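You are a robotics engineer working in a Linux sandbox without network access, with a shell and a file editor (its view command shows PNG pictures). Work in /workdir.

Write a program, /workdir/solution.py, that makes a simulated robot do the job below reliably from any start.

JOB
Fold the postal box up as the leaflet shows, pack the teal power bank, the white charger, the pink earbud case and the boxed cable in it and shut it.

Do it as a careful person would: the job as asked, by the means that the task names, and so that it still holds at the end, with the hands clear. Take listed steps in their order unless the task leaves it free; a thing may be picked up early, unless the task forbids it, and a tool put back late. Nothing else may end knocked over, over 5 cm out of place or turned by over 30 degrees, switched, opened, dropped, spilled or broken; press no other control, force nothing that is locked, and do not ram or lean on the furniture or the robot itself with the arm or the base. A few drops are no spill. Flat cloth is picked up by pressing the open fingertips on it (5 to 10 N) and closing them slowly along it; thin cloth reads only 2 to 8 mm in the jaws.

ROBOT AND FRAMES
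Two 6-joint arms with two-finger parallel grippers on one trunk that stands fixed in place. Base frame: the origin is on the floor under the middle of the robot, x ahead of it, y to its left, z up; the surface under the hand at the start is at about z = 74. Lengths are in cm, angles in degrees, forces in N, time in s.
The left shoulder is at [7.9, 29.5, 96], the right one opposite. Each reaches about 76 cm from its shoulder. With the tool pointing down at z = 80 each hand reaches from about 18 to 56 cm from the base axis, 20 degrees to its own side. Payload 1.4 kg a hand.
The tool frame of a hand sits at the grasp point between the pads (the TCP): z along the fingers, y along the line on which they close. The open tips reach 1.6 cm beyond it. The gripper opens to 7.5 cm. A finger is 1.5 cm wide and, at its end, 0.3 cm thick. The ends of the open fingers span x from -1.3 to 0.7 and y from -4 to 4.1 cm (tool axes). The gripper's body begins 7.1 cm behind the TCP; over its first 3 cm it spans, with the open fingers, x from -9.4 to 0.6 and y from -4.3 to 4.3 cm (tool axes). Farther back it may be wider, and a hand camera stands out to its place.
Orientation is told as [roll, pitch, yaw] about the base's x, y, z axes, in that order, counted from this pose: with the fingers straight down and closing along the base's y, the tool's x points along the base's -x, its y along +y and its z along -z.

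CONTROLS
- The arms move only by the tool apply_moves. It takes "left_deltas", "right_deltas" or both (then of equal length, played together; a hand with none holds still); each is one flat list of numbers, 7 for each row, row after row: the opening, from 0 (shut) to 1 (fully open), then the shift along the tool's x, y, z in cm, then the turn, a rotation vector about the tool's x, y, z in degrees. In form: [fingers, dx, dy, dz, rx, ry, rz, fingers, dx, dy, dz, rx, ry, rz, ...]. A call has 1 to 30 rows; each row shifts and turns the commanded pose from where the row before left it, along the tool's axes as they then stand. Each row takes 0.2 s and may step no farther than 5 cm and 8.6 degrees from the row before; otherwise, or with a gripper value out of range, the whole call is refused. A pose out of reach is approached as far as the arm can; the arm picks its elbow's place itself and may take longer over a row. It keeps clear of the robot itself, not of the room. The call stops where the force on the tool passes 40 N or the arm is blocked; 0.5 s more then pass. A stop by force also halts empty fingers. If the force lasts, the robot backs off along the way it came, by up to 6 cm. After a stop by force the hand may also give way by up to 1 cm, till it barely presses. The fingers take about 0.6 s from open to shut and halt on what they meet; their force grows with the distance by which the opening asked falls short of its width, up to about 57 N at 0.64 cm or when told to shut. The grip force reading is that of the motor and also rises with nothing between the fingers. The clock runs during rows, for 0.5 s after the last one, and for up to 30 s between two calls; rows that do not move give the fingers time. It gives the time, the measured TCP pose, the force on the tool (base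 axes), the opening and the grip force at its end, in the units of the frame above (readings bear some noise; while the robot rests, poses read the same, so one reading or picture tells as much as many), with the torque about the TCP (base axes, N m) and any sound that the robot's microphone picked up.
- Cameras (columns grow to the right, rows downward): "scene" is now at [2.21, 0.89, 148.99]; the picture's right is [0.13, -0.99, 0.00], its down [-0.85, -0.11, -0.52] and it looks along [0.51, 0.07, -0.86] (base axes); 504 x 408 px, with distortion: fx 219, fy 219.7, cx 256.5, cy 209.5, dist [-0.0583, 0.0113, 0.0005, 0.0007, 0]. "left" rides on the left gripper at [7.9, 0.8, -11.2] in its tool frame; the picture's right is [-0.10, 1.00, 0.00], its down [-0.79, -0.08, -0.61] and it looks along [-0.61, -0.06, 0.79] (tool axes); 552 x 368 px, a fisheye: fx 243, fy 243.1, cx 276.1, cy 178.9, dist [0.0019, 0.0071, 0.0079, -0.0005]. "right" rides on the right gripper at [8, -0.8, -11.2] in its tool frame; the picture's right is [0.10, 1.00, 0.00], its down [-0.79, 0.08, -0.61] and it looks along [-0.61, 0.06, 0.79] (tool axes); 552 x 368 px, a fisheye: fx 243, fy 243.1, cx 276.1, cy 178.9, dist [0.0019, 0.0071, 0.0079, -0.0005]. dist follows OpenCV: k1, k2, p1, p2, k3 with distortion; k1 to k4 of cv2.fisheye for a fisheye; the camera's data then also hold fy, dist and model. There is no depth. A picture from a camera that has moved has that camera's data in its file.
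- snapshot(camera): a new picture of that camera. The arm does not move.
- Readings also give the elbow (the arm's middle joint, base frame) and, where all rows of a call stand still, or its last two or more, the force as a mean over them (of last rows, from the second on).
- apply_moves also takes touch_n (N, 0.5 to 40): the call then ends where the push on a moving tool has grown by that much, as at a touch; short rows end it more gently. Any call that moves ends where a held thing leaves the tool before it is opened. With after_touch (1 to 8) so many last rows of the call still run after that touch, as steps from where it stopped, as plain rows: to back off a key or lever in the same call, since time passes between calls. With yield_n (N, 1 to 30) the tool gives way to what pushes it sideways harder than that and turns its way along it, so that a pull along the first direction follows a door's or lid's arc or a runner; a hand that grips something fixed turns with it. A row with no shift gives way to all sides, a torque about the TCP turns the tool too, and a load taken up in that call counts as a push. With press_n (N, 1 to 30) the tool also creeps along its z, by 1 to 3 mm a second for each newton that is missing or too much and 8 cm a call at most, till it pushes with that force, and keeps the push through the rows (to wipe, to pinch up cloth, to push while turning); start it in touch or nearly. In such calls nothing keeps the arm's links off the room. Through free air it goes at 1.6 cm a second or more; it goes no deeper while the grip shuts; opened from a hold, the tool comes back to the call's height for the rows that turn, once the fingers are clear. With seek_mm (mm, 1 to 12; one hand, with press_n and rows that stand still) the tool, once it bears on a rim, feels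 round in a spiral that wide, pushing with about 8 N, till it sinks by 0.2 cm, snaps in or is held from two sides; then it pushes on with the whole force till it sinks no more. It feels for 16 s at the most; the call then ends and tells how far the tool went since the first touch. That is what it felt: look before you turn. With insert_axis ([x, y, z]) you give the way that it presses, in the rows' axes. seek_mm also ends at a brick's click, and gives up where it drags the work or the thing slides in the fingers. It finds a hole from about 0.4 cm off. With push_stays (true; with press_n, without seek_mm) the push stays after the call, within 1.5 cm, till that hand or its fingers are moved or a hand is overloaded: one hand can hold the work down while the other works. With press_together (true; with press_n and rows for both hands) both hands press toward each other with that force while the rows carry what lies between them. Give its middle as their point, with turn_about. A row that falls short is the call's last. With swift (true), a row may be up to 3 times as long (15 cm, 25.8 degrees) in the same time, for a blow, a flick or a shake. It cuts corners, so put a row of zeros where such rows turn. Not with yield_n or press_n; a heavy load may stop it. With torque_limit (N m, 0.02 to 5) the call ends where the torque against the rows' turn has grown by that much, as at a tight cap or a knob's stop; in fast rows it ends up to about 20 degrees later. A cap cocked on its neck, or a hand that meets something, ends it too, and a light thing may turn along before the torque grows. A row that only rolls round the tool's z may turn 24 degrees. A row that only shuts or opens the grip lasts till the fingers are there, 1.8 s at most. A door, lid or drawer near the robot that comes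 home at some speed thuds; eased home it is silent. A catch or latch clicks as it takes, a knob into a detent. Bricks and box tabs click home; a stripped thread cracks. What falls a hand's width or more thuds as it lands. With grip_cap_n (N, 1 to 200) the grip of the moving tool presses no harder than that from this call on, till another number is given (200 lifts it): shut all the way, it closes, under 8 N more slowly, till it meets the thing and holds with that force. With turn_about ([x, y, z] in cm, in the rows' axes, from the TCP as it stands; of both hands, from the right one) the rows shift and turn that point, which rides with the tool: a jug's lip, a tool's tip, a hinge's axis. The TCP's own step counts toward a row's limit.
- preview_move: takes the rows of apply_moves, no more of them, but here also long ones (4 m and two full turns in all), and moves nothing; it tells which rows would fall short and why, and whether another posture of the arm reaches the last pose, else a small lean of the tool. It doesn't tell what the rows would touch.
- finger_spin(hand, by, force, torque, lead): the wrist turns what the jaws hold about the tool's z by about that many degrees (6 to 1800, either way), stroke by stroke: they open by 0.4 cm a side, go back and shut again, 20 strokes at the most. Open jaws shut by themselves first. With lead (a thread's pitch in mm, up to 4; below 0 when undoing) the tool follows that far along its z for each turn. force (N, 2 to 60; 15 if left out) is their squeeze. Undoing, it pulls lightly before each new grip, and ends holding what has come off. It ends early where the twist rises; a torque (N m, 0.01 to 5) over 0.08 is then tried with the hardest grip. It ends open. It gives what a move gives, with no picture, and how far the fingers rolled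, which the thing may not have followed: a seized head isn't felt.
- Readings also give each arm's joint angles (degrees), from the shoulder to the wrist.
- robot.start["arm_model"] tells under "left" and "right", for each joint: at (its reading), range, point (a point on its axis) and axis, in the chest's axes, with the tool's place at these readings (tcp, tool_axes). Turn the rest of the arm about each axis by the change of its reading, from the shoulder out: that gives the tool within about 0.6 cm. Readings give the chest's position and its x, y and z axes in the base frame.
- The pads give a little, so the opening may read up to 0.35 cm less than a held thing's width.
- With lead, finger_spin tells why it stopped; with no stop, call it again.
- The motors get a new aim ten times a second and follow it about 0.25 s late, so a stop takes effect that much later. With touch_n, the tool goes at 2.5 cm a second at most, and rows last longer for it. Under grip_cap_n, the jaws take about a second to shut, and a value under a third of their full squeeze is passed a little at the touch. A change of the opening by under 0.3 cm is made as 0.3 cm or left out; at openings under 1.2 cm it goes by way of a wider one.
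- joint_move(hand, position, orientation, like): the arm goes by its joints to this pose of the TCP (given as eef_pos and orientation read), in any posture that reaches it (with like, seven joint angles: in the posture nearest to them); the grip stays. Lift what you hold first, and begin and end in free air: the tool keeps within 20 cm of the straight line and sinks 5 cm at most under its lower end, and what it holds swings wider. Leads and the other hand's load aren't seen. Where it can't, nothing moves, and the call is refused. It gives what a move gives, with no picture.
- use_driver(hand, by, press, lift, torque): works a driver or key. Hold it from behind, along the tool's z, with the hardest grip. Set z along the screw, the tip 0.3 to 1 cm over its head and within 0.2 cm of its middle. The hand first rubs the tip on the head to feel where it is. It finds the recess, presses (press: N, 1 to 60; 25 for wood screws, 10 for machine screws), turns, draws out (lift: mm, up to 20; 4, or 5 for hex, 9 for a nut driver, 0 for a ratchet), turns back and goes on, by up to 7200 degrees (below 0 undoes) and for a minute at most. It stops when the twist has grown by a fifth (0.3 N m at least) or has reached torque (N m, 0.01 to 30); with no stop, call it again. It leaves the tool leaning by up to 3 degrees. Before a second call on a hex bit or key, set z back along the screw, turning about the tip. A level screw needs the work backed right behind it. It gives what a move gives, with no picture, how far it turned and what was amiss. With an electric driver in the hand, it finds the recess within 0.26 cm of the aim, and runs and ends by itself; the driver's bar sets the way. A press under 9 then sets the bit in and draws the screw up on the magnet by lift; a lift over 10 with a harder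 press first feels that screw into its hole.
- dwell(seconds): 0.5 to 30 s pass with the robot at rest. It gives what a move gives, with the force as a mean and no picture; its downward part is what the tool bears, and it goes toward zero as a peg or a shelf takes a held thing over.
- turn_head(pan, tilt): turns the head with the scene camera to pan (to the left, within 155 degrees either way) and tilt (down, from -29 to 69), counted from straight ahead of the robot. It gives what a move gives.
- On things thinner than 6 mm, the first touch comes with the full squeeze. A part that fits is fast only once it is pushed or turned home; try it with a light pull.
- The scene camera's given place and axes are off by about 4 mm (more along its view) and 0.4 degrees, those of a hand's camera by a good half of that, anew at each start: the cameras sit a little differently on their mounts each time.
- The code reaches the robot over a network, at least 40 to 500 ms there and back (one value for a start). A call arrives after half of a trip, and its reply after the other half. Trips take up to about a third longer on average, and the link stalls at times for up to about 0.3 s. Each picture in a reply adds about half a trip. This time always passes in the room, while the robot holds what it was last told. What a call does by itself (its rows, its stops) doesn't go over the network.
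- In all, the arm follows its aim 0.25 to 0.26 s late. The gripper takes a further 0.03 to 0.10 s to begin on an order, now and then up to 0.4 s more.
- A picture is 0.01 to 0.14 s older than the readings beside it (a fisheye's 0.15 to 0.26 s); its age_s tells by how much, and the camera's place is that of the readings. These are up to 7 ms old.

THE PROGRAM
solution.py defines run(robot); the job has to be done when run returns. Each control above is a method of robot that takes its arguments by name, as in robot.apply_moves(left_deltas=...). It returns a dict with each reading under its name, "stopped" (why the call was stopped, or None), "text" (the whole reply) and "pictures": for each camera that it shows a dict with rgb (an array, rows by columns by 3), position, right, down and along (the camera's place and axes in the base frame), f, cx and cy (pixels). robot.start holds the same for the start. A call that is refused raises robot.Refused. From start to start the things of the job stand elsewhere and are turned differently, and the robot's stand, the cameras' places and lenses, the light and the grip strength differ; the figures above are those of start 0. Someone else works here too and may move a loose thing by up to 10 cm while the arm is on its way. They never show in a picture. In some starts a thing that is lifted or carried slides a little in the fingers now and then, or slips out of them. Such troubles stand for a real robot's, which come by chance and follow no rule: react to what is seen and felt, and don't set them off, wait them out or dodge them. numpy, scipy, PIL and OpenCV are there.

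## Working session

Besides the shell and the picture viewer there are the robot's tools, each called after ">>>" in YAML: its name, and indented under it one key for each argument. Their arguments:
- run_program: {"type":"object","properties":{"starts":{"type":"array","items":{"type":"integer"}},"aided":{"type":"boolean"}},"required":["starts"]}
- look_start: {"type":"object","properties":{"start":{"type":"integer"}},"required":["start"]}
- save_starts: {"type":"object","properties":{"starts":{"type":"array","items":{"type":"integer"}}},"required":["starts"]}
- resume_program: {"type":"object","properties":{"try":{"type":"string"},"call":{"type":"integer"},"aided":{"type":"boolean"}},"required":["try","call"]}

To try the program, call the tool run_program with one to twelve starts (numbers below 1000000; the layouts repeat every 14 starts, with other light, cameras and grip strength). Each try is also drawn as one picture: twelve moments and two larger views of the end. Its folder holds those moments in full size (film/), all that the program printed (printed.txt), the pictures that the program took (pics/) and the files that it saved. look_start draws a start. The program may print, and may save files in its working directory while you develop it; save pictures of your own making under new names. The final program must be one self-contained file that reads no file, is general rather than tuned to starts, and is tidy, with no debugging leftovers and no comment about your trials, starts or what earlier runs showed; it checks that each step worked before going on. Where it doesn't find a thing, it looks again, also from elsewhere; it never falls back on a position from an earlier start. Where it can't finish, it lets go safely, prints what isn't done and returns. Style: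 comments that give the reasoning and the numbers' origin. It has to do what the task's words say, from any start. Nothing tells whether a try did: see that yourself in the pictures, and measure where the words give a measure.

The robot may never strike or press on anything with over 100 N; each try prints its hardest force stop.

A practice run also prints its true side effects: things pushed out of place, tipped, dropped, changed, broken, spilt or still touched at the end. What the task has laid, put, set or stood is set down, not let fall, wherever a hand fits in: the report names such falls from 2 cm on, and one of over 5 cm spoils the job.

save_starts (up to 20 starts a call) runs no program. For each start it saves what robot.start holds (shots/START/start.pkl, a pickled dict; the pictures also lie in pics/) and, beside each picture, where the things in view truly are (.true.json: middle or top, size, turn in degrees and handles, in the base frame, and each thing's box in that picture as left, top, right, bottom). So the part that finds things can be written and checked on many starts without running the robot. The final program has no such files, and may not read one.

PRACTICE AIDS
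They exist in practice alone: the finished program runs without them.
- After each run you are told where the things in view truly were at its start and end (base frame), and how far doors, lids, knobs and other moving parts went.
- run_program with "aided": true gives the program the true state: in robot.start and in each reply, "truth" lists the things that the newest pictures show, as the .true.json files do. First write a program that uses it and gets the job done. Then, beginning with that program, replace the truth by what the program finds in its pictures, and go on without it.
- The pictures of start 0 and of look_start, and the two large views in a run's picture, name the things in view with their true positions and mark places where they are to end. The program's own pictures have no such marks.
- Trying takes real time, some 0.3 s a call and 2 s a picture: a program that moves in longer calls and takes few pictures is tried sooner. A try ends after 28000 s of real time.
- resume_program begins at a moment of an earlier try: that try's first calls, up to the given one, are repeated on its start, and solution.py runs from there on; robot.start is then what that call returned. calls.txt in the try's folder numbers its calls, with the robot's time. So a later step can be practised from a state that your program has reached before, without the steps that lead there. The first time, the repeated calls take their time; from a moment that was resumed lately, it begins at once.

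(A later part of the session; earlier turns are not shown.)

>>> run_program:
  starts: [28,31,34,36,39,40]
  aided: true

```text
start 28: the program ran to its end; ended at 1319 s after 973 calls; force stops 1, the hardest at 40 N; side effects: none; picture: runs/110_start28/film.png
truly, at the start (base frame, cm): postal box middle [42.1, -12.9, 74.1], turned 176.0 degrees; teal power bank middle [62.7, 11.8, 75.7], turned 148.0 degrees; postal box inside top [42.0, -13.1, 74.3], turned 176.0 degrees; white charger middle [55.9, 16.0, 75.7], turned 148.0 degrees; pink earbud case middle [49.6, 20.0, 75.7], turned 148.0 degrees; boxed cable middle [42.8, 24.2, 75.6], turned 148.0 degrees; postal box right front ear middle [31.3, -0.8, 74.1], turned to -0.0 degrees (shut 90.0, open 0.0); postal box right side middle [30.5, -12.1, 74.1], turned to 0.0 degrees (shut 90.0, open 0.0); work tray middle [52.9, 18.4, 74.3], turned 148.0 degrees; postal box inner wall middle [43.2, 3.6, 74.1], turned to 0.0 degrees (shut 90.0, open 0.0); postal box front wall middle [42.8, -1.8, 74.1], turned to -0.0 degrees (shut 90.0, open 0.0); postal box wall top middle [43.0, 0.9, 74.1], turned to -0.0 degrees (shut 90.0, open 0.0); postal box right back ear middle [29.8, -23.1, 74.1], turned to 0.0 degrees (shut 90.0, open 0.0); postal box back wall middle [41.3, -23.9, 74.1], turned to -0.0 degrees (shut 90.0, open 0.0); postal box left front ear middle [54.4, -2.5, 74.1], turned to -0.0 degrees (shut 90.0, open 0.0); postal box left side middle [53.6, -13.7, 74.1], turned to 0.0 degrees (shut 90.0, open 0.0)
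truly, at the end (base frame, cm): postal box back wall middle [40.1, -15.5, 76.6], turned to 87.4 degrees (shut 90.0, open 0.0); postal box lid middle [40.0, -7.5, 78.8], turned to 93.9 degrees (shut 90.0, open 0.0); postal box right back ear middle [33.6, -15.1, 76.5], turned to 89.4 degrees (shut 90.0, open 0.0); postal box wall top middle [40.0, 1.6, 79.0], turned to 78.6 degrees (shut 90.0, open 0.0); postal box front wall middle [40.0, 1.9, 76.6], turned to 89.5 degrees (shut 90.0, open 0.0); postal box right lid wing middle [31.3, -7.2, 76.9], turned to 87.9 degrees (shut 90.0, open 0.0); postal box inner wall middle [40.0, 1.2, 76.7], turned to 100.4 degrees (shut 90.0, open 0.0); postal box lid flap middle [40.0, 0.8, 76.6], turned to 85.8 degrees (shut 90.0, open 0.0); postal box right side middle [30.9, -6.8, 76.6], turned to 90.4 degrees (shut 90.0, open 0.0); postal box left side middle [49.2, -6.7, 76.6], turned to 89.4 degrees (shut 90.0, open 0.0); work tray middle [52.9, 18.4, 74.3], turned 148.0 degrees; box leaflet middle [73.4, -21.8, 87.3], turned -76.0 degrees
truly, parts that move: postal box right front ear turns from 90 (shut) to 0 (open) degrees: -0 at the start, -0.5 to 119 on the way, 89.6 at the end; postal box right side turns from 90 (shut) to 0 (open) degrees: 0 at the start, 0 to 134.4 on the way, 90.4 at the end; postal box inner wall turns from 90 (shut) to 0 (open) degrees: 0 at the start, 0 to 110.2 on the way, 100.4 at the end; postal box front wall turns from 90 (shut) to 0 (open) degrees: -0 at the start, -0 to 90.6 on the way, 89.5 at the end; postal box wall top turns from 90 (shut) to 0 (open) degrees: -0 at the start, -0.1 to 97.3 on the way, 78.6 at the end; postal box right back ear turns from 90 (shut) to 0 (open) degrees: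 0 at the start, -0.5 to 171.3 on the way, 89.4 at the end; postal box back wall turns from 90 (shut) to 0 (open) degrees: -0 at the start, -1.2 to 90.5 on the way, 87.4 at the end; postal box left front ear turns from 90 (shut) to 0 (open) degrees: -0 at the start, -0.1 to 120.1 on the way, 89.6 at the end

[ns@7] 8/10 26/26 37/37 72/73 78/78 
[fs@158] 4/3 8/7 9/8 15/13 26/22 35/34 72/71 72/73 
[bring@389] p 
[fe@408] 64/63,86 72/62,69 
[bring@431] 
[front@441] clicks 2 92/90,80,99 
[fbe@496] 51/52 89/90 
[nbe@529] 47/51 90/90 
[back@565] STOP raise_back  5 (right hand): force 40 N  -5,5/0,0 
[back@585] 37,8/37,7 
[fw@603] 92/88 
[nw@619] 90/88 
[tuck@633] 55/52 
[stock@652] boxe in 
[stock@676] pink in 
[stock@698] whit in 
[stock@720] teal hook 
[stock@733] teal in 
[stock@757] 
[shut@760] Setback: the tuck flap does not go in

[shut@916] Setback: the lid does not come down

[shut@949] Setback: the lid does not come down
END 973 90,87,94,86,88,88?

start 31: the program ran to its end; ended at 1210 s after 849 calls; force stops 0; side effects: return box lid is still touched; picture: runs/110_start31/film.png
truly, at the start (base frame, cm): postal box middle [48.0, -6.7, 74.1], turned -178.0 degrees; teal power bank middle [50.2, 21.2, 75.7], turned 24.0 degrees; postal box inside top [48.0, -6.8, 74.3], turned -178.0 degrees; white charger middle [57.5, 24.5, 75.7], turned 24.0 degrees; pink earbud case middle [64.3, 27.4, 75.7], turned 24.0 degrees; boxed cable middle [71.7, 30.6, 75.6], turned 24.0 degrees; postal box right side middle [36.5, -7.0, 74.1], turned to 0.0 degrees (shut 90.0, open 0.0); postal box right front ear middle [36.1, 4.2, 74.1], turned to -0.0 degrees (shut 90.0, open 0.0); postal box right back ear middle [36.8, -18.0, 74.1], turned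 to 0.0 degrees (shut 90.0, open 0.0); postal box inner wall middle [47.5, 9.8, 74.1], turned to 0.0 degrees (shut 90.0, open 0.0); postal box front wall middle [47.7, 4.4, 74.1], turned to -0.0 degrees (shut 90.0, open 0.0); postal box wall top middle [47.6, 7.2, 74.1], turned to -0.0 degrees (shut 90.0, open 0.0); work tray middle [61.2, 25.5, 74.3], turned 24.0 degrees; postal box back wall middle [48.4, -17.7, 74.1], turned to -0.0 degrees (shut 90.0, open 0.0); postal box right lid wing middle [38.1, -28.9, 74.1], turned to 0.0 degrees (shut 90.0, open 0.0); postal box left front ear middle [59.2, 4.9, 74.1], turned to -0.0 degrees (shut 90.0, open 0.0)
truly, at the end (base frame, cm): postal box middle [39.1, -0.6, 74.1], turned 177.0 degrees; teal power bank middle [41.7, -4.1, 75.3], turned 87.0 degrees; postal box inside top [39.1, -0.8, 74.3], turned 177.0 degrees; white charger middle [34.0, -2.8, 75.3], turned -10.0 degrees; pink earbud case middle [35.5, 3.5, 75.3], turned 88.0 degrees; boxed cable middle [42.9, 2.5, 75.2], turned 88.0 degrees; postal box back wall middle [38.6, -9.2, 76.6], turned to 90.6 degrees (shut 90.0, open 0.0); postal box lid middle [38.9, -3.7, 85.0], turned to 41.8 degrees (shut 90.0, open 0.0); postal box left back ear middle [45.1, -9.3, 76.6], turned to 90.1 degrees (shut 90.0, open 0.0); postal box right back ear middle [32.1, -8.5, 76.6], turned to 90.6 degrees (shut 90.0, open 0.0); postal box wall top middle [39.5, 7.7, 79.0], turned to 79.7 degrees (shut 90.0, open 0.0); postal box lid flap middle [39.3, 3.7, 90.9], turned to 51.2 degrees (shut 90.0, open 0.0); postal box front wall middle [39.6, 8.1, 76.6], turned to 89.5 degrees (shut 90.0, open 0.0); postal box inner wall middle [39.5, 7.4, 76.7], turned to 99.3 degrees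 (shut 90.0, open 0.0); postal box left lid wing middle [47.8, -2.6, 84.0], turned to 87.2 degrees (shut 90.0, open 0.0); postal box right lid wing middle [29.9, -1.6, 84.0], turned to 76.9 degrees (shut 90.0, open 0.0)
truly, parts that move: postal box right side turns from 90 (shut) to 0 (open) degrees: 0 at the start, 0 to 135.8 on the way, 89.6 at the end; postal box right front ear turns from 90 (shut) to 0 (open) degrees: -0 at the start, -2.7 to 121.2 on the way, 89.6 at the end; postal box right back ear turns from 90 (shut) to 0 (open) degrees: 0 at the start, -2.7 to 170.2 on the way, 90.6 at the end; postal box inner wall turns from 90 (shut) to 0 (open) degrees: 0 at the start, 0 to 112.2 on the way, 99.3 at the end; postal box front wall turns from 90 (shut) to 0 (open) degrees: -0 at the start, -0 to 90.6 on the way, 89.5 at the end; postal box wall top turns from 90 (shut) to 0 (open) degrees: -0 at the start, -0.1 to 97.8 on the way, 79.7 at the end; postal box back wall turns from 90 (shut) to 0 (open) degrees: -0 at the start, -0.3 to 90.6 on the way, 90.6 at the end; postal box right lid wing turns from 90 (shut) to 0 (open) degrees: 0 at the start, 0 to 150 on the way, 76.9 at the end

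[ns@7] 11/12 36/35 70/73 74/77 77/80 
[fs@161] 6/5 8/7 8/7 13/12 24/23 41/37 74/73 77/77 
[bring@384] p 
[fe@403] 66/64,86 76/66,70 
[bring@427] 
[front@437] clicks 2 92/90,80,99 
[fbe@493] 49/51 86/88 
[nbe@528] 50/51 88/89 
[back@564] 37,7/37,6 
[fw@582] 104/87 
[nw@599] 83/82 
[tuck@613] 50/51 
[stock@632] teal in 
[stock@655] whit in 
[stock@677] pink hook 
[stock@690] pink in 
[stock@712] boxe hook 
[stock@726] boxe in 
[stock@751] 
[shut@754] <v86 0.75 2.5> Setback: the lid does not come down

[shut@789] <v91 0.70 2.3> Setback: the lid does not come down

[shut@824] <v96 0.69 2.2> Setback: the lid does not come down
END 849 90,91,42,51,77,87

start 34: the program ran to its end; ended at 1500 s after 1020 calls; force stops 3, the hardest at 109 N; side effects: none; picture: runs/110_start34/film.png
truly, at the start (base frame, cm): postal box middle [45.8, -15.0, 74.1], turned -178.0 degrees; teal power bank middle [52.9, 14.8, 75.7], turned 5.0 degrees; postal box inside top [45.8, -15.2, 74.3], turned -178.0 degrees; white charger middle [60.8, 15.6, 75.7], turned 5.0 degrees; pink earbud case middle [68.2, 16.1, 75.7], turned 5.0 degrees; boxed cable middle [76.2, 16.8, 75.6], turned 5.0 degrees; postal box right side middle [34.2, -15.5, 74.1], turned to 0.0 degrees (shut 90.0, open 0.0); postal box right back ear middle [34.7, -26.5, 74.1], turned to 0.0 degrees (shut 90.0, open 0.0); postal box right front ear middle [33.8, -4.3, 74.1], turned to -0.0 degrees (shut 90.0, open 0.0); postal box back wall middle [46.2, -26.1, 74.1], turned to -0.0 degrees (shut 90.0, open 0.0); postal box front wall middle [45.4, -4.0, 74.1], turned to -0.0 degrees (shut 90.0, open 0.0); postal box wall top middle [45.2, -1.2, 74.1], turned to -0.0 degrees (shut 90.0, open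 0.0); postal box inner wall middle [45.1, 1.5, 74.1], turned to 0.0 degrees (shut 90.0, open 0.0); postal box left side middle [57.3, -14.6, 74.1], turned to 0.0 degrees (shut 90.0, open 0.0); postal box right lid wing middle [36.1, -37.4, 74.1], turned to 0.0 degrees (shut 90.0, open 0.0); postal box lid middle [46.6, -36.7, 74.1], turned to 0.0 degrees (shut 90.0, open 0.0)
truly, at the end (base frame, cm): postal box middle [39.7, -6.5, 74.1], turned 180.0 degrees; teal power bank middle [42.8, -9.8, 75.3], turned 89.0 degrees; postal box inside top [39.7, -6.7, 74.3], turned 180.0 degrees; white charger middle [46.5, 9.9, 75.8], turned -84.0 degrees; pink earbud case middle [36.1, -2.6, 75.3], turned 88.0 degrees; boxed cable middle [43.6, -3.3, 75.2], turned 89.0 degrees; postal box lid flap middle [39.5, -33.0, 87.5], turned to 53.3 degrees (shut 90.0, open 0.0); postal box right lid wing middle [30.7, -25.4, 82.7], turned to 83.8 degrees (shut 90.0, open 0.0); postal box lid middle [39.6, -26.2, 81.0], turned to 5.0 degrees (shut 90.0, open 0.0); work tray middle [67.1, 15.9, 74.3], turned 5.0 degrees; box leaflet middle [82.2, -17.2, 87.3], turned -79.0 degrees; postal box left lid wing middle [48.4, -25.4, 82.7], turned to 86.5 degrees (shut 90.0, open 0.0); postal box right back ear middle [33.1, -14.9, 76.6], turned to 88.5 degrees (shut 90.0, open 0.0); postal box back wall middle [39.6, -17.3, 75.3], turned to 28.8 degrees (shut 90.0, open 0.0); postal box left side middle [48.8, -6.6, 76.6], turned to 90.6 degrees (shut 90.0, open 0.0); postal box left back ear middle [46.0, -14.9, 76.5], turned to 88.7 degrees (shut 90.0, open 0.0)
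truly, parts that move: postal box right side turns from 90 (shut) to 0 (open) degrees: 0 at the start, 0 to 135.4 on the way, 89.4 at the end; postal box right back ear turns from 90 (shut) to 0 (open) degrees: 0 at the start, -2.1 to 170.6 on the way, 88.5 at the end; postal box right front ear turns from 90 (shut) to 0 (open) degrees: -0 at the start, -2.1 to 126.5 on the way, 89.6 at the end; postal box back wall turns from 90 (shut) to 0 (open) degrees: -0 at the start, -1.4 to 37.2 on the way, 28.8 at the end; postal box front wall turns from 90 (shut) to 0 (open) degrees: -0 at the start, -0 to 90.6 on the way, 89.5 at the end; postal box wall top turns from 90 (shut) to 0 (open) degrees: -0 at the start, -0.1 to 97.4 on the way, 78.9 at the end; postal box inner wall turns from 90 (shut) to 0 (open) degrees: 0 at the start, -0.1 to 112 on the way, 100.1 at the end; postal box left side turns from 90 (shut) to 0 (open) degrees: 0 at the start, 0 to 131 on the way, 90.6 at the end

[ns@7] 6/11 8/12 40/35 STOP bear  1 (right hand): force 40 N  41/35 68/72 74/77 76/79 
[fs@197] 2/1 5/3 5/3 4/4 6/6 15/16 24/25 36/36 STOP bear  1 (right hand): force 40 N  37/36 74/73 77/76 
[bring@494] p 
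[fe@513] 53/52,85 60/61,85 67/69,85 63/61,71 
[bring@552] 
[front@562] clicks 2 92/90,80,99 
[fbe@630] 48/51 87/89 
[nbe@662] 49/52 89/89 
[back@696] 36,7/37,6 
[fw@714] 94/87 
[nw@730] 85/84 
[tuck@744] 55/53 
[stock@762] teal in 
[stock@787] whit hook 
[stock@802] whit STOP travel pose is now the measured one in 
[stock@819] pink hook 
[stock@846] pink in 
[stock@880] boxe hook 
[stock@902] boxe hook 
[stock@927] boxe in 
[stock@960] whit STOP travel is stretched; short by 
[stock@972] STOP travel pose is now the measured one <v127 0.00 0.9> Setback: the box does not look as it should
STOP travel left hand OOR: row 2 ( STOP travel left hand OOR: row 2 ( 
[stock@993] STOP travel left hand OOR: row 2 ( <v130 0.00 1.0> Setback: the box does not look as it should
STOP shift is stretched; short by STOP travel left hand OOR: row 2 ( STOP travel left hand OOR: row 2 ( 
[stock@1014] STOP travel left hand OOR: row 2 ( <v133 0.00 1.1> Setback: the box does not look as it should
END 1020 90?,29,5,53,84,86

start 36: the program ran to its end; ended at 508 s after 456 calls; force stops 0; side effects: return box right side is still touched; picture: runs/110_start36/film.png
truly, at the start (base frame, cm): postal box middle [37.4, -21.5, 74.1], turned 167.0 degrees; teal power bank middle [68.8, 14.3, 75.7], turned -170.0 degrees; postal box inside top [37.3, -21.7, 74.3], turned 167.0 degrees; white charger middle [60.9, 12.8, 75.7], turned -170.0 degrees; pink earbud case middle [53.6, 11.7, 75.7], turned -170.0 degrees; boxed cable middle [45.7, 10.3, 75.6], turned -170.0 degrees; postal box front wall middle [39.8, -10.7, 74.1], turned to -0.0 degrees (shut 90.0, open 0.0); postal box wall top middle [40.4, -8.1, 74.1], turned to -0.0 degrees (shut 90.0, open 0.0); postal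 box right side middle [26.1, -19.0, 74.1], turned to 0.0 degrees (shut 90.0, open 0.0); postal box right front ear middle [28.6, -8.0, 74.1], turned to -0.0 degrees (shut 90.0, open 0.0); postal box inner wall middle [41.0, -5.4, 74.1], turned to -0.0 degrees (shut 90.0, open 0.0); postal box left side middle [48.7, -24.1, 74.1], turned to 0.0 degrees (shut 90.0, open 0.0); postal box back wall middle [35.0, -32.4, 74.1], turned to -0.0 degrees (shut 90.0, open 0.0); postal box left front ear middle [51.1, -13.1, 74.1], turned to -0.0 degrees (shut 90.0, open 0.0); postal box right back ear middle [23.7, -29.8, 74.1], turned to 0.0 degrees (shut 90.0, open 0.0); postal box left back ear middle [46.2, -34.8, 74.1], turned to 0.0 degrees (shut 90.0, open 0.0)
truly, at the end (base frame, cm): postal box middle [41.3, -19.5, 74.2], turned 178.0 degrees; teal power bank middle [68.8, 14.3, 75.7], turned -170.0 degrees; postal box inside top [41.3, -19.7, 74.3], turned 178.0 degrees; white charger middle [60.9, 12.8, 75.7], turned -170.0 degrees; pink earbud case middle [53.6, 11.7, 75.7], turned -170.0 degrees; boxed cable middle [45.7, 10.3, 75.6], turned -170.0 degrees; postal box right side middle [31.9, -19.1, 76.6], turned to 84.6 degrees (shut 90.0, open 0.0); postal box right back ear middle [31.4, -30.1, 76.5], turned to -0.1 degrees (shut 90.0, open 0.0); postal box left front ear middle [51.7, -8.7, 76.4], turned to -0.5 degrees (shut 90.0, open 0.0); postal box back wall middle [40.8, -30.6, 74.2], turned to 0.1 degrees (shut 90.0, open 0.0); postal box left side middle [51.2, -20.0, 76.5], turned to 72.0 degrees (shut 90.0, open 0.0); postal box right front ear middle [34.0, -8.4, 76.7], turned to 33.1 degrees (shut 90.0, open 0.0); postal box front wall middle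 [41.8, -8.5, 74.2], turned to -0.0 degrees (shut 90.0, open 0.0); postal box wall top middle [41.9, -5.7, 74.2], turned to 0.1 degrees (shut 90.0, open 0.0); postal box inner wall middle [42.0, -3.0, 74.2], turned to 0.0 degrees (shut 90.0, open 0.0); postal box right lid wing middle [29.8, -41.0, 74.2], turned to 0.0 degrees (shut 90.0, open 0.0)
truly, parts that move: postal box front wall turns from 90 (shut) to 0 (open) degrees: -0 at the start, -0 to 0.4 on the way, -0 at the end; postal box wall top turns from 90 (shut) to 0 (open) degrees: -0 at the start, -0 to 0.1 on the way, 0.1 at the end; postal box right side turns from 90 (shut) to 0 (open) degrees: 0 at the start, 0 to 129.6 on the way, 84.6 at the end; postal box right front ear turns from 90 (shut) to 0 (open) degrees: -0 at the start, -0.2 to 106.3 on the way, 33.1 at the end; postal box inner wall turns from 90 (shut) to 0 (open) degrees: -0 at the start, -0 to -0 on the way, 0 at the end; postal box left side turns from 90 (shut) to 0 (open) degrees: 0 at the start, 0 to 133.1 on the way, 72 at the end; postal box back wall turns from 90 (shut) to 0 (open) degrees: -0 at the start, -0.2 to 0.3 on the way, 0.1 at the end; postal box left front ear turns from 90 (shut) to 0 (open) degrees: -0 at the start, -0.6 to 0.2 on the way, -0.5 at the end

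[ns@7] 4/6 8/10 10/12 25/26 40/40 71/71 71/71 
[fs@192] 4/4 13/9 24/19 35/32 70/71 72/72 
[bring@361] p 
[fe@380] STOP push_ear can't take that pose f STOP settle can't take that pose f 41/40,84 STOP push_ear can't take that pose f STOP settle can't take that pose f STOP push_ear can't take that pose f 51/51,84 54/53,84 Setback: the near front ear does not stay in

[bring@419] 
[fe@429] STOP push_ear can't take that pose f STOP settle can't take that pose f STOP push_ear can't take that pose f 52/53,85 STOP push_ear can't take that pose f STOP settle can't take that pose f STOP push_ear can't take that pose f 80/78,85 1/-0,72 STOP push_ear is stretched; short by STOP push_ear pose is now the measured one

start 39: the program ran to its end; ended at 1443 s after 1039 calls; force stops 2, the hardest at 40 N; side effects: return box lid is still touched; picture: runs/110_start39/film.png
truly, at the start (base frame, cm): postal box middle [52.5, -20.7, 74.1], turned 173.0 degrees; teal power bank middle [68.8, 9.2, 75.7], turned 178.0 degrees; postal box inside top [52.4, -20.8, 74.3], turned 173.0 degrees; white charger middle [60.8, 9.4, 75.7], turned 178.0 degrees; pink earbud case middle [53.5, 9.8, 75.7], turned 178.0 degrees; boxed cable middle [45.5, 10.1, 75.6], turned 178.0 degrees; postal box right front ear middle [42.5, -8.0, 74.1], turned to -0.0 degrees (shut 90.0, open 0.0); postal box right side middle [41.0, -19.2, 74.1], turned to 0.0 degrees (shut 90.0, open 0.0); work tray middle [57.1, 10.1, 74.3], turned 178.0 degrees; postal box right back ear middle [39.6, -30.1, 74.1], turned to 0.0 degrees (shut 90.0, open 0.0); postal box front wall middle [53.9, -9.7, 74.1], turned to -0.0 degrees (shut 90.0, open 0.0); postal box wall top middle [54.3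, -7.0, 74.1], turned to -0.0 degrees (shut 90.0, open 0.0); postal box inner wall middle [54.6, -4.3, 74.1], turned to 0.0 degrees (shut 90.0, open 0.0); postal box back wall middle [51.0, -31.6, 74.1], turned to -0.0 degrees (shut 90.0, open 0.0); postal box right lid wing middle [39.1, -41.0, 74.1], turned to 0.0 degrees (shut 90.0, open 0.0); postal box left front ear middle [65.4, -11.0, 74.1], turned to -0.0 degrees (shut 90.0, open 0.0)
truly, at the end (base frame, cm): postal box middle [35.7, -0.4, 74.1], turned -178.0 degrees; teal power bank middle [39.2, -3.4, 75.3], turned -86.0 degrees; postal box inside top [35.7, -0.6, 74.3], turned -178.0 degrees; white charger middle [30.4, -2.7, 75.3], turned -180.0 degrees; pink earbud case middle [31.9, 3.3, 75.3], turned -88.0 degrees; boxed cable middle [39.2, 3.1, 75.2], turned -89.0 degrees; postal box back wall middle [36.1, -10.1, 76.4], turned to 66.0 degrees (shut 90.0, open 0.0); postal box wall top middle [35.3, 7.9, 79.0], turned to 81.2 degrees (shut 90.0, open 0.0); postal box lid middle [35.9, -6.2, 85.1], turned to 60.3 degrees (shut 90.0, open 0.0); postal box left back ear middle [42.7, -7.3, 76.6], turned to 115.2 degrees (shut 90.0, open 0.0); postal box front wall middle [35.3, 8.2, 76.6], turned to 89.5 degrees (shut 90.0, open 0.0); postal box inner wall middle [35.3, 7.5, 76.7], turned to 97.8 degrees (shut 90.0, open 0.0); postal box right back ear middle [29.2, -7.8, 76.6], turned to 116.7 degrees (shut 90.0, open 0.0); postal box lid flap middle [35.6, 0.5, 92.0], turned to 42.7 degrees (shut 90.0, open 0.0); postal box left lid wing middle [44.7, -4.2, 84.3], turned to 84.0 degrees (shut 90.0, open 0.0); postal box right lid wing middle [26.9, -4.9, 84.3], turned to 83.9 degrees (shut 90.0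, open 0.0)
truly, parts that move: postal box right front ear turns from 90 (shut) to 0 (open) degrees: -0 at the start, -3.3 to 125.5 on the way, 89.6 at the end; postal box right side turns from 90 (shut) to 0 (open) degrees: 0 at the start, 0 to 136.1 on the way, 88.9 at the end; postal box right back ear turns from 90 (shut) to 0 (open) degrees: 0 at the start, -3.3 to 172 on the way, 116.7 at the end; postal box front wall turns from 90 (shut) to 0 (open) degrees: -0 at the start, -0 to 90.6 on the way, 89.5 at the end; postal box wall top turns from 90 (shut) to 0 (open) degrees: -0 at the start, -0.1 to 98 on the way, 81.2 at the end; postal box inner wall turns from 90 (shut) to 0 (open) degrees: 0 at the start, 0 to 111.5 on the way, 97.8 at the end; postal box back wall turns from 90 (shut) to 0 (open) degrees: -0 at the start, -0.8 to 90.6 on the way, 66 at the end; postal box right lid wing turns from 90 (shut) to 0 (open) degrees: 0 at the start, 0 to 155.9 on the way, 83.9 at the end

[ns@7] 5/7 11/11 14/13 17/16 40/38 STOP bear  1 (right hand): force 40 N  39/38 69/73 74/78 76/80 
[fs@282] 5/4 6/5 15/10 20/18 35/33 73/74 77/78 
[bring@477] p 
[fe@496] 61/60,87 70/69,87 63/62,75 
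[bring@529] 
[front@539] STOP seat_tabs w 2 (left hand): force 40 N  clicks 2 92/90,80,99 
[fbe@596] 50/51 87/89 
[nbe@633] 50/51 89/90 
[back@667] 37,6/37,6 
[fw@685] 91/88 
[nw@701] 87/85 
[tuck@715] 50/50 
[stock@733] boxe in 
[stock@756] pink in 
[stock@778] whit hook 
[stock@790] whit in 
[stock@813] teal hook 
[stock@829] teal in 
[stock@852] 
[shut@855] STOP travel right hand OOR: row 12 ajar 73,42/53,55,42 Setback: the lid does not stay shut

[shut@979] <v103 0.79 3.9> Setback: the lid does not come down

[shut@1014] <v108 0.77 4.5> Setback: the lid does not come down
END 1039 90,66,60,43,84,84

start 40: the program ran to its end; ended at 1391 s after 1253 calls; force stops 1, the hardest at 40 N; side effects: none; picture: runs/110_start40/film.png
truly, at the start (base frame, cm): postal box middle [47.2, -18.1, 74.1], turned -168.0 degrees; teal power bank middle [64.5, 9.5, 75.7], turned 160.0 degrees; postal box inside top [47.2, -18.3, 74.3], turned -168.0 degrees; white charger middle [57.0, 12.1, 75.7], turned 160.0 degrees; pink earbud case middle [50.0, 14.7, 75.7], turned 160.0 degrees; boxed cable middle [42.5, 17.4, 75.6], turned 160.0 degrees; postal box right front ear middle [33.6, -9.5, 74.1], turned to -0.0 degrees (shut 90.0, open 0.0); postal box right side middle [35.9, -20.5, 74.1], turned to 0.0 degrees (shut 90.0, open 0.0); postal box front wall middle [44.9, -7.3, 74.1], turned to -0.0 degrees (shut 90.0, open 0.0); postal box wall top middle [44.4, -4.6, 74.1], turned to -0.0 degrees (shut 90.0, open 0.0); postal box inner wall middle [43.8, -2.0, 74.1], turned to -0.0 degrees (shut 90.0, open 0.0); postal box right back ear middle [38.2, -31.3, 74.1], turned to 0.0 degrees (shut 90.0, open 0.0); postal box back wall middle [49.5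, -29.0, 74.1], turned to -0.0 degrees (shut 90.0, open 0.0); postal box left front ear middle [56.2, -4.8, 74.1], turned to -0.0 degrees (shut 90.0, open 0.0); postal box left side middle [58.5, -15.8, 74.1], turned to 0.0 degrees (shut 90.0, open 0.0); postal box right lid wing middle [41.4, -41.8, 74.1], turned to 0.0 degrees (shut 90.0, open 0.0)
truly, at the end (base frame, cm): postal box middle [40.3, -14.2, 74.1], turned 178.0 degrees; teal power bank middle [64.5, 9.5, 75.7], turned 160.0 degrees; postal box inside top [40.3, -14.4, 74.3], turned 178.0 degrees; white charger middle [57.0, 12.1, 75.7], turned 160.0 degrees; pink earbud case middle [50.0, 14.7, 75.7], turned 160.0 degrees; boxed cable middle [42.5, 17.4, 75.6], turned 160.0 degrees; postal box right side middle [30.7, -14.0, 76.5], turned to 78.1 degrees (shut 90.0, open 0.0); postal box right back ear middle [30.4, -25.0, 76.5], turned to -0.6 degrees (shut 90.0, open 0.0); postal box right front ear middle [33.7, -5.1, 77.1], turned to 77.8 degrees (shut 90.0, open 0.0); postal box back wall middle [40.0, -25.3, 74.2], turned to 0.1 degrees (shut 90.0, open 0.0); postal box front wall middle [40.6, -4.0, 76.0], turned to 50.6 degrees (shut 90.0, open 0.0); postal box inner wall middle [40.6, -2.1, 80.8], turned to 33.1 degrees (shut 90.0, open 0.0); postal box wall top middle [40.6, -2.3, 78.2], turned to 5.7 degrees (shut 90.0, open 0.0); postal box right lid wing middle [29.2, -35.9, 74.2], turned to 1.1 degrees (shut 90.0, open 0.0); postal box left side middle [50.4, -14.5, 76.4], turned to 66.6 degrees (shut 90.0, open 0.0); postal box left front ear middle [48.2, -5.1, 77.4], turned to 69.6 degrees (shut 90.0, open 0.0)
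truly, parts that move: postal box right front ear turns from 90 (shut) to 0 (open) degrees: -0 at the start, -1.2 to 130.3 on the way, 77.8 at the end; postal box right side turns from 90 (shut) to 0 (open) degrees: 0 at the start, 0 to 134.8 on the way, 78.1 at the end; postal box front wall turns from 90 (shut) to 0 (open) degrees: -0 at the start, -0 to 91.1 on the way, 50.6 at the end; postal box wall top turns from 90 (shut) to 0 (open) degrees: -0 at the start, -14.1 to 69.5 on the way, 5.7 at the end; postal box inner wall turns from 90 (shut) to 0 (open) degrees: -0 at the start, -0.1 to 119.5 on the way, 33.1 at the end; postal box right back ear turns from 90 (shut) to 0 (open) degrees: 0 at the start, -1.2 to 0.2 on the way, -0.6 at the end; postal box back wall turns from 90 (shut) to 0 (open) degrees: -0 at the start, -1.3 to 1.7 on the way, 0.1 at the end; postal box left front ear turns from 90 (shut) to 0 (open) degrees: -0 at the start, -0 to 121.6 on the way, 69.6 at the end

[ns@7] 3/4 8/10 8/11 8/11 9/12 19/23 31/34 STOP bear  1 (right hand): force 40 N  31/34 66/68 73/75 77/78 
[fs@305] 2/1 0/0 1/0 2/2 3/2 11/9 19/14 26/18 33/26 33/27 38/32 68/67 75/73 76/75 
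[bring@695] p 
[fe@714] 66/66,88 71/62,70 
[bring@738] 
[front@748] clicks 0 51/51,37,68 
[bring@831] p 
[front@850] clicks 0 50/51,27,71 
[bring@884] 
[front@894] clicks 0 48/50,2,32 Setback: the front wall does not lock

[bring@951] p 
[front@970] clicks 0 11/47,4,35 
[bring@1004] <v77 0.57 0.7> 
[front@1014] STOP roll_front other arm; short by 0. STOP roll_front other arm; short by 0. STOP roll_front other arm; short by 0. STOP roll_front other arm; short by 0. clicks 0 49/50,7,36 
[bring@1065] 
[front@1075] clicks 0 50/51,5,33 Setback: the front wall does not lock

[bring@1117] 
[front@1127] clicks 0 42/50,6,35 
[bring@1161] p 
[front@1180] clicks 0 49/51,5,33 
[bring@1211] 
[front@1221] clicks 0 48/51,6,33 Setback: the front wall does not lock
END 1253 51,0,-0?,0?,1,0?
```

```bash
cd /workdir && for s in 28 31 39; do echo "#### $s"; awk '/== shut/{f=1} f' runs/110_start$s/detail.txt | cut -c1-190 | head -60; done
```

```text
#### 28
== shut call 760
  v83 r c764 0.86 at 39.9,-6.5,1 err[ 0.  -0.5  0.2] [ 0.2 -4.3 -2.2] [-0.2  0.1  0.3] back wall 36/35
  v84 l c767 0.80 at 39.9,-6.5,1 err[ 0.  -0.5  0.2] [ 0.2 -1.1 -1.6] [-0.1 -0.1 -0.1]
over 89,15,52 | 88,88 | 90?,90? [ 1. -1. -0.] [-0.  1.  1.] [39.9, -6.0] 1 
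  v85 l c781 0.74 at 39.9,-6.5,1 err[ 0.  -0.8  0.2] [-0.4 -1.9 -0.4] [-0.3 -0.4 -0.2] lid 64/64 tuck 58/52
low 90,64,52 | 89,88? | 90,90? [ 0. -0.  2.] [-1. -1. -0.] [39.9, -5.7] 1 
bent 86,77,84 | 89,88? | 89,90? [ 2. -2.  2.] [-1.  5.  2.] [39.9, -6.6] 1 
19 86,80,77 | 89,88? | 89,90? [ 0. -3.  4.] [-0.  4.  2.] [39.9, -6.7] 1 
13 86,80,76 | 88,88? | 89,90? [  1. -11.   9.] [-0.  9. 14.] [39.9, -6.7] 1 
8 86,81,72 | 88,88? | 89,90? [  1. -14.  14.] [ 1. 13. 19.] [39.8, -6.7] 1 
on finger 88,89,27 | 88,88? | 90,90? [ -1. -10.  21.] [-0.  8.  6.] [39.8, -6.1] 0 
  v86 l c816 0.77 at 39.9,-6.5,1 err[ 0.1 -0.5  1.2] [ 0.4 -1.1 -0.9] [ 0.  -0.3 -0. ] lid 84/89 tuck 66/25
left off 88,89,25 | 88,88? | 90,90? [-1. -4. 16.] [1. 1. 0.] [39.8, -6.0] 0 
  v87 l c823 0.88 at 39.9,-6.5,1 err[ 0.1 -0.6  1.2] [-0.  -0.9 -0.9] [ 0.  -0.1 -0.1] lid 76/76 tuck 40/40
low 85,76,40 | 89,88? | 89,90? [-0. -0. -0.] [ 2. -1.  0.] [39.8, -5.9] 0 
bent 86,80,70 | 88,88? | 89,90? [-0. -3.  0.] [-3.  6.  1.] [39.9, -6.8] 0 
19 86,82,69 | 88,88? | 89,90? [-2. -4.  2.] [0. 5. 2.] [39.9, -6.9] 0 
13 87,86,57 | 88,88? | 89,90? [-1. -4.  2.] [-0.  5.  2.] [39.9, -6.9] 0 
8 87,89,37 | 88,88? | 89,90? [-2. -4.  4.] [0. 4. 5.] [39.9, -6.9] 0 
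on finger 88,89,26 | 88,88? | 90,90? [-0. -8. 12.] [-1.  3.  2.] [39.9, -6.8] 0 
  v88 l c858 0.89 at 39.9,-6.5,1 err[0.  0.  1.2] [ 0.2 -0.5 -1.3] [0.1 0.3 0. ] lid 88/89 tuck 26/25
left off 88,89,26 | 88,88? | 90,90? [-1. -3.  9.] [1. 1. 0.] [39.9, -6.5] 0 
  v89 l c866 0.89 at 39.9,-6.5,1 err[0.  0.  1.2] [ 0.  -0.7 -1.1] [-0.   0.4 -0.1] lid 76/76 tuck 40/40
low 85,76,40 | 88,88? | 89,90? [ 1. -1.  0.] [ 1. -0. -1.] [39.9, -6.5] 0 
bent 86,80,89 | 88,88? | 89,90? [ 2. -4.  1.] [-1.  8.  2.] [40.0, -7.0] 0 
19 86,81,93 | 88,88? | 89,90? [-0. -4.  3.] [-2.  8.  2.] [40.0, -7.0] 0 
13 86,84,93 | 88,88? | 89,90? [-1. -7.  3.] [0. 5. 0.] [40.0, -7.1] 0 
8 87,87,91 | 88,88? | 89,90? [-0. -5.  4.] [-0.  4.  1.] [40.0, -7.1] 0 
on finger 88,93,86 | 88,88? | 90,90? [-1. -2.  4.] [-2.  1. -0.] [40.0, -6.8] 0 
  v90 l c901 0.73 at 39.9,-6.5,1 err[0. 0. 0.] [-0.1 -0.6 -1.2] [-0.1  0.4 -0.2] lid 88/94 tuck 39/86
left off 88,94,86 | 88,88? | 90,90? [-2. -2.  4.] [-0.  0.  0.] [40.0, -6.8] 0 
SETBACK the tuck flap does not go in 905
  v91 s c913 0.93 at 39.5,-6.3,1 err[0. 0. 0.] back wall 74/87 lid 101/94
  v92 r c916 0.82 at 40.3,-6.7,1 err[0. 0. 0.] [ 5.3 -3.7 -1.6] [-0.3  0.2 -0.4] back wall 77/87 lid 100/94 tuck 58/86
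== shut call 916
  v93 r c920 0.84 at 39.9,-7.2,0 err[0. 0. 0.] [ 0.5 -4.2 -2.3] [-0.1  0.1 -0.6] back wall 88/87 tuck 58/86 far side 94/89
  v94 l c923 0.80 at 39.9,-7.2,0 err[0. 0. 0.] [-0.5 -0.4 -3. ] [ 0.4 -0.1 -0.4] tuck 59/86
over 87,94,86 | 88,88? | 89,90? [ 0. -0. -1.] [-0.  0. -0.] [40.0, -6.8] 0 
  v95 l c935 0.78 at 39.9,-7.2,0 err[0. 0. 0.] [ 0.2 -1.2 -1.9] [-0.2 -0.1 -0.2] lid 90/94 tuck 57/86
low 87,94,86 | 88,88? | 89,90? [-1. -0.  0.] [-1.  0. -0.] [40.0, -6.8] 0 
SETBACK the lid does not come down 938
  v96 s c946 0.92 at 39.5,-6.9,1 err[0. 0. 0.] near wing 82/88
  v97 r c949 0.80 at 40.3,-7.1,1 err[0. 0. 0.] [ 4.7 -3.6 -1.8] [-0.3  0.2 -0.4] back wall 81/87 tuck 60/86 near wing 82/88
== shut call 949
  v98 r c953 0.88 at 40.2,-7.0,0 err[0. 0. 0.] [ 0.2 -4.4 -2.3] [-0.1  0.1 -0.1] back wall 89/87 tuck 60/86 near wing 82/88
  v99 l c956 0.78 at 40.2,-7.0,0 err[0. 0. 0.] [-0.1 -1.3 -2. ] [-0.2  0.3 -0.3] tuck 58/86 near wing 82/88 far side 94/89
over 87,94,86 | 88,88? | 89,90? [ 0. -1. -0.] [-0.  0.  1.] [40.0, -6.7] 0 
  v100 l c969 0.77 at 40.2,-7.0,0 err[ 0.2 -0.3  0.3] [ 0.  -1.  -1.7] [-0.   0.4 -0. ] lid 90/94 tuck 54/86 near wing 82/88
low 87,94,86 | 88,88? | 89,90? [-2.  0.  0.] [-0.  1.  0.] [40.0, -6.7] 0 
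SETBACK the lid does not come down 972
#### 31
== shut call 754
  v84 r c758 0.82 at 39.2,-7.2,-1 err[ 0.2 -0.6  0.4] [-1.8 -0.3 -2. ] [0.1 0.  0.3] back wall 34/32
  v85 l c761 0.81 at 39.2,-7.2,-1 err[ 0.2 -0.6  0.4] [ 3.  -0.   1.3] [ 0.1 -0.5 -0.6]
over 89,13,51 | 82,87 | 89?,88? [-0. -2.  0.] [-0. -1. -0.] [39.0, -6.6] -1 
  v86 l c775 0.75 at 39.2,-7.2,-1 err[ 0.2 -2.5  1.4] [3.  0.2 3. ] [-0.2 -2.4 -0.7] back wall 78/90 lid 56/41 tuck 49/51
low 90,41,51 | 81,87 | 90,90 [-1. -3. 11.] [ 0.  0. -1.] [39.0, -4.7] -2 
SETBACK the lid does not come down 778
  v87 s c786 0.91 at 39.8,-4.1,-1 err[0.8 0.5 1.1] back wall 40/45 near side 85/90
  v88 r c789 0.87 at 39.4,-4.2,-1 err[0.4 0.4 1. ] [-1.1 -0.  -1. ] [0.2 0.  0.3]
== shut call 789
  v89 r c793 0.85 at 39.1,-4.9,-1 err[ 0.1 -0.3  0.6] [-1.   0.7 -2.2] [ 0.1 -0.   0.3] back wall 44/45
  v90 l c796 0.78 at 39.1,-4.9,-1 err[ 0.1 -0.3  0.6] [3.7 0.6 0.9] [-0.  -0.3 -0.3] wall top 85/80 inner wall 109/99
over 78,28,51 | 81,87 | 89?,88? [ 0. -2.  0.] [-1.  0.  0.] [39.0, -4.6] -2 
  v91 l c810 0.70 at 39.1,-4.9,-1 err[ 0.1 -2.3  1.6] [2.8 0.4 2.8] [-0.3 -2.1 -0.8] wall top 85/80 inner wall 109/99 back wall 77/91 lid 57/42 tuck 48/51
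low 91,42,51 | 79,87 | 91,91 [-1. -4. 14.] [-0.  0. -1.] [39.0, -2.6] -3 
SETBACK the lid does not come down 813
  v92 s c821 0.90 at 39.8,-2.2,-2 err[0.8 0.3 1.2] wall top 85/80 tuck 46/51
  v93 r c824 0.85 at 39.4,-2.2,-2 err[0.4 0.3 1.1] [-1.  -0.  -1.1] [ 0.2 -0.   0.2] wall top 85/80 tuck 46/51
== shut call 824
  v94 r c828 0.83 at 39.2,-2.8,-2 err[ 0.2 -0.3  0.7] [-1.   0.5 -2.2] [ 0.1 -0.   0.2] wall top 85/80 back wall 44/45
  v95 l c831 0.79 at 39.2,-2.8,-2 err[ 0.2 -0.3  0.7] [3.3 0.8 0.6] [ 0.  -0.1 -0.4] wall top 86/80 inner wall 110/99
over 78,29,51 | 79,87 | 89?,88? [-1. -1.  0.] [0. 0. 1.] [39.0, -2.5] -3 
  v96 l c845 0.69 at 39.2,-2.8,-2 err[ 0.1 -2.2  0.7] [3.3 0.4 2.8] [-0.3 -1.9 -0.7] wall top 86/80 inner wall 110/99 back wall 84/91 lid 50/42 tuck 48/51 far back ear 85/90
low 91,42,51 | 77,87 | 91,90 [-0. -2. 11.] [ 1. -1.  1.] [39.1, -0.6] -3 
SETBACK the lid does not come down 848
#### 39
== shut call 855
  v92 r c859 0.79 at 36.8,-9.7,11 err[-0.  -0.7 -0.3] [ 0.6 -2.4 -4.4] [ 0.1 -0.1  0.1] back wall 40/35
  v93 l c862 0.81 at 36.8,-9.7,11 err[-0.  -0.7 -0.3] [ 0.5  1.2 -0.2] [-0.3  0.  -0.3] lid -1/5
   STOP travel<swing_lid<shut right hand OOR: row 12 (row 12: joint 4 at its end ; short by 2.1 cm and 5.0 degrees)
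over 90,13,50 | 85,88 | 90?,88? [ 2. -2.  0.] [0. 0. 1.] [36.8, -9.0] 11 
  v94 l c876 0.80 at 36.8,-9.7,11 err[ 0.1 -1.3  0.7] [0.2 0.9 1.4] [-0.5 -0.8 -0.4] lid 59/57 tuck 48/50
low 90,57,50 | 87,88 | 90,90? [-2. -1.  4.] [ 0. -0.  1.] [36.7, -8.4] 10 
bent 89,55,80 | 87,88 | 90,90? [ 0. -3.  6.] [-1.  4.  0.] [36.7, -8.4] 10 
19 90,56,84 | 87,88? | 90,90? [ 1. -4.  6.] [-0.  3.  1.] [36.7, -8.4] 10 
13 90,61,83 | 87,88? | 90,90? [ 3. -6.  7.] [-2.  3.  0.] [36.7, -8.3] 10 
8 90,64,83 | 87,88? | 90?,90? [ 2. -7.  9.] [-1.  3. -2.] [36.6, -8.2] 10 
on finger 90,66,81 | 87,88? | 90?,90? [-0. -6. 18.] [0. 4. 0.] [36.6, -8.1] 10 
  v95 l c910 0.71 at 36.8,-9.7,11 err[ 0.2 -1.5  0.7] [1.5 2.2 0.4] [-0.1 -1.2  0.3] lid 84/89 tuck 74/33
left off 87,89,33 | 88,88? | 89,90? [-0. -0.  9.] [ 1. -1. -1.] [36.6, -8.2] 10 
  v96 l c918 0.81 at 36.8,-9.7,11 err[ 0.2 -1.5  0.7] [0.8 1.  1.4] [-0.3 -1.1 -0.3] back wall 89/84 lid 64/69 tuck 36/39
low 84,69,39 | 87,88 | 89,90? [-1. -1. -1.] [ 1. -1.  0.] [36.6, -8.2] 10 
bent 84,66,88 | 87,88 | 89,90? [ 1. -3.  3.] [-2.  4. -1.] [36.6, -8.1] 10 
19 84,67,90 | 87,88? | 89,90? [ 2. -5.  5.] [-2.  2. -0.] [36.6, -8.1] 10 
13 87,68,92 | 87,88? | 89,90? [ 1. -4.  5.] [-0.  1. -0.] [36.6, -8.1] 10 
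8 90,68,94 | 87,88? | 90,90? [ 2. -5.  6.] [-0.  3. -1.] [36.6, -8.1] 10 
on finger 90,69,92 | 87,88? | 90?,90? [-1. -4. 15.] [-2.  3. -2.] [36.6, -8.1] 10 
  v97 l c953 0.77 at 36.8,-9.7,11 err[ 0.2 -1.6  0.7] [1.5 1.9 0.9] [-0.2 -1.3  0.1] back wall 94/87 lid 83/89 tuck 82/38
left off 87,89,38 | 88,88? | 89,90? [-1.  1.  7.] [-0. -1. -0.] [36.6, -8.1] 10 
pressed 90,86,36 | 88,88? | 90,90? [ 3. -3. 11.] [ 1. -1. -0.] [36.6, -8.1] 10 
  v98 l c963 0.85 at 36.8,-8.2,10 err[ 0.2 -0.1 -0.5] [ 0.7  1.7 -0.4] [0.1 0.4 0. ] lid 58/55 tuck 42/42
off 53,55,42 | 85,88 | 88,89 [ 2. -1.  0.] [ 0. -1. -0.] [36.6, -8.1] 10 
SETBACK the lid does not stay shut 966
  v99 s c976 0.89 at 36.9,-8.3,10 err[ 0.3 -0.2  0.2] tuck 58/42
  v100 r c979 0.85 at 37.1,-8.4,10 err[ 0.5 -0.3  0.1] [ 2.  -1.  -3.8] [ 0.  -0.1  0.2]
== shut call 979
  v101 r c983 0.82 at 36.9,-8.3,10 err[ 0.3 -0.2 -0.2] [ 1.7 -2.6 -4.5] [ 0.1 -0.1  0.4] back wall 52/53
  v102 l c986 0.81 at 36.9,-8.3,10 err[ 0.3 -0.2 -0.2] [ 1.1  1.4 -0. ] [ 0.   0.4 -0. ]
over 57,57,42 | 85,88 | 88?,89? [-1.  0. -1.] [-1.  1.  1.] [36.6, -8.1] 10 
  v103 l c1000 0.79 at 36.9,-8.3,10 err[ 0.9 -3.9  3.8] [0.4 1.3 3.9] [ 0.1 -3.4 -0.4] back wall 89/66 lid 38/60 tuck 43/42 near back ear 90/116 far back ear 87/114
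low 67,60,42 | 84,84 | 116,114 [-2. -4. 11.] [-0.  1. -1.] [36.0, -4.4] 6 
SETBACK the lid does not come down 1003
  v104 s c1011 0.83 at 36.4,-5.4,7 err[ 0.4 -1.   1.1] back wall 66/53 lid 40/54
  v105 r c1014 0.73 at 36.7,-5.7,7 err[ 0.7 -1.3  1.1] [ 1.9 -1.1 -4.1] [-0.  -0.   0.6] back wall 66/53 lid 42/54
== shut call 1014
  v106 r c1018 0.86 at 36.2,-5.0,6 err[ 0.2 -0.6  0.4] [ 2.7 -2.2 -4.4] [ 0.1 -0.1  0.6] back wall 63/53 lid 44/54 tuck 37/42
  v107 l c1021 0.83 at 36.2,-5.0,6 err[ 0.2 -0.6  0.4] [-0.4  1.5 -0.1] [-0.1  0.   0.2]
over 57,57,42 | 84,84 | 90?,89? [-0.  0.  0.] [-1. -0.  1.] [36.0, -4.4] 6 
  v108 l c1035 0.77 at 36.2,-5.0,6 err[ 0.5 -4.5  4.4] [-0.7  1.5  4.4] [-0.3 -3.9 -0. ] back wall 89/65 lid 36/61 tuck 49/43 near back ear 90/117 far back ear 87/115
low 66,60,43 | 84,84 | 117,115 [-2. -3. 10.] [-1. -1.  0.] [35.7, -0.4] 2 
SETBACK the lid does not come down 1038
```

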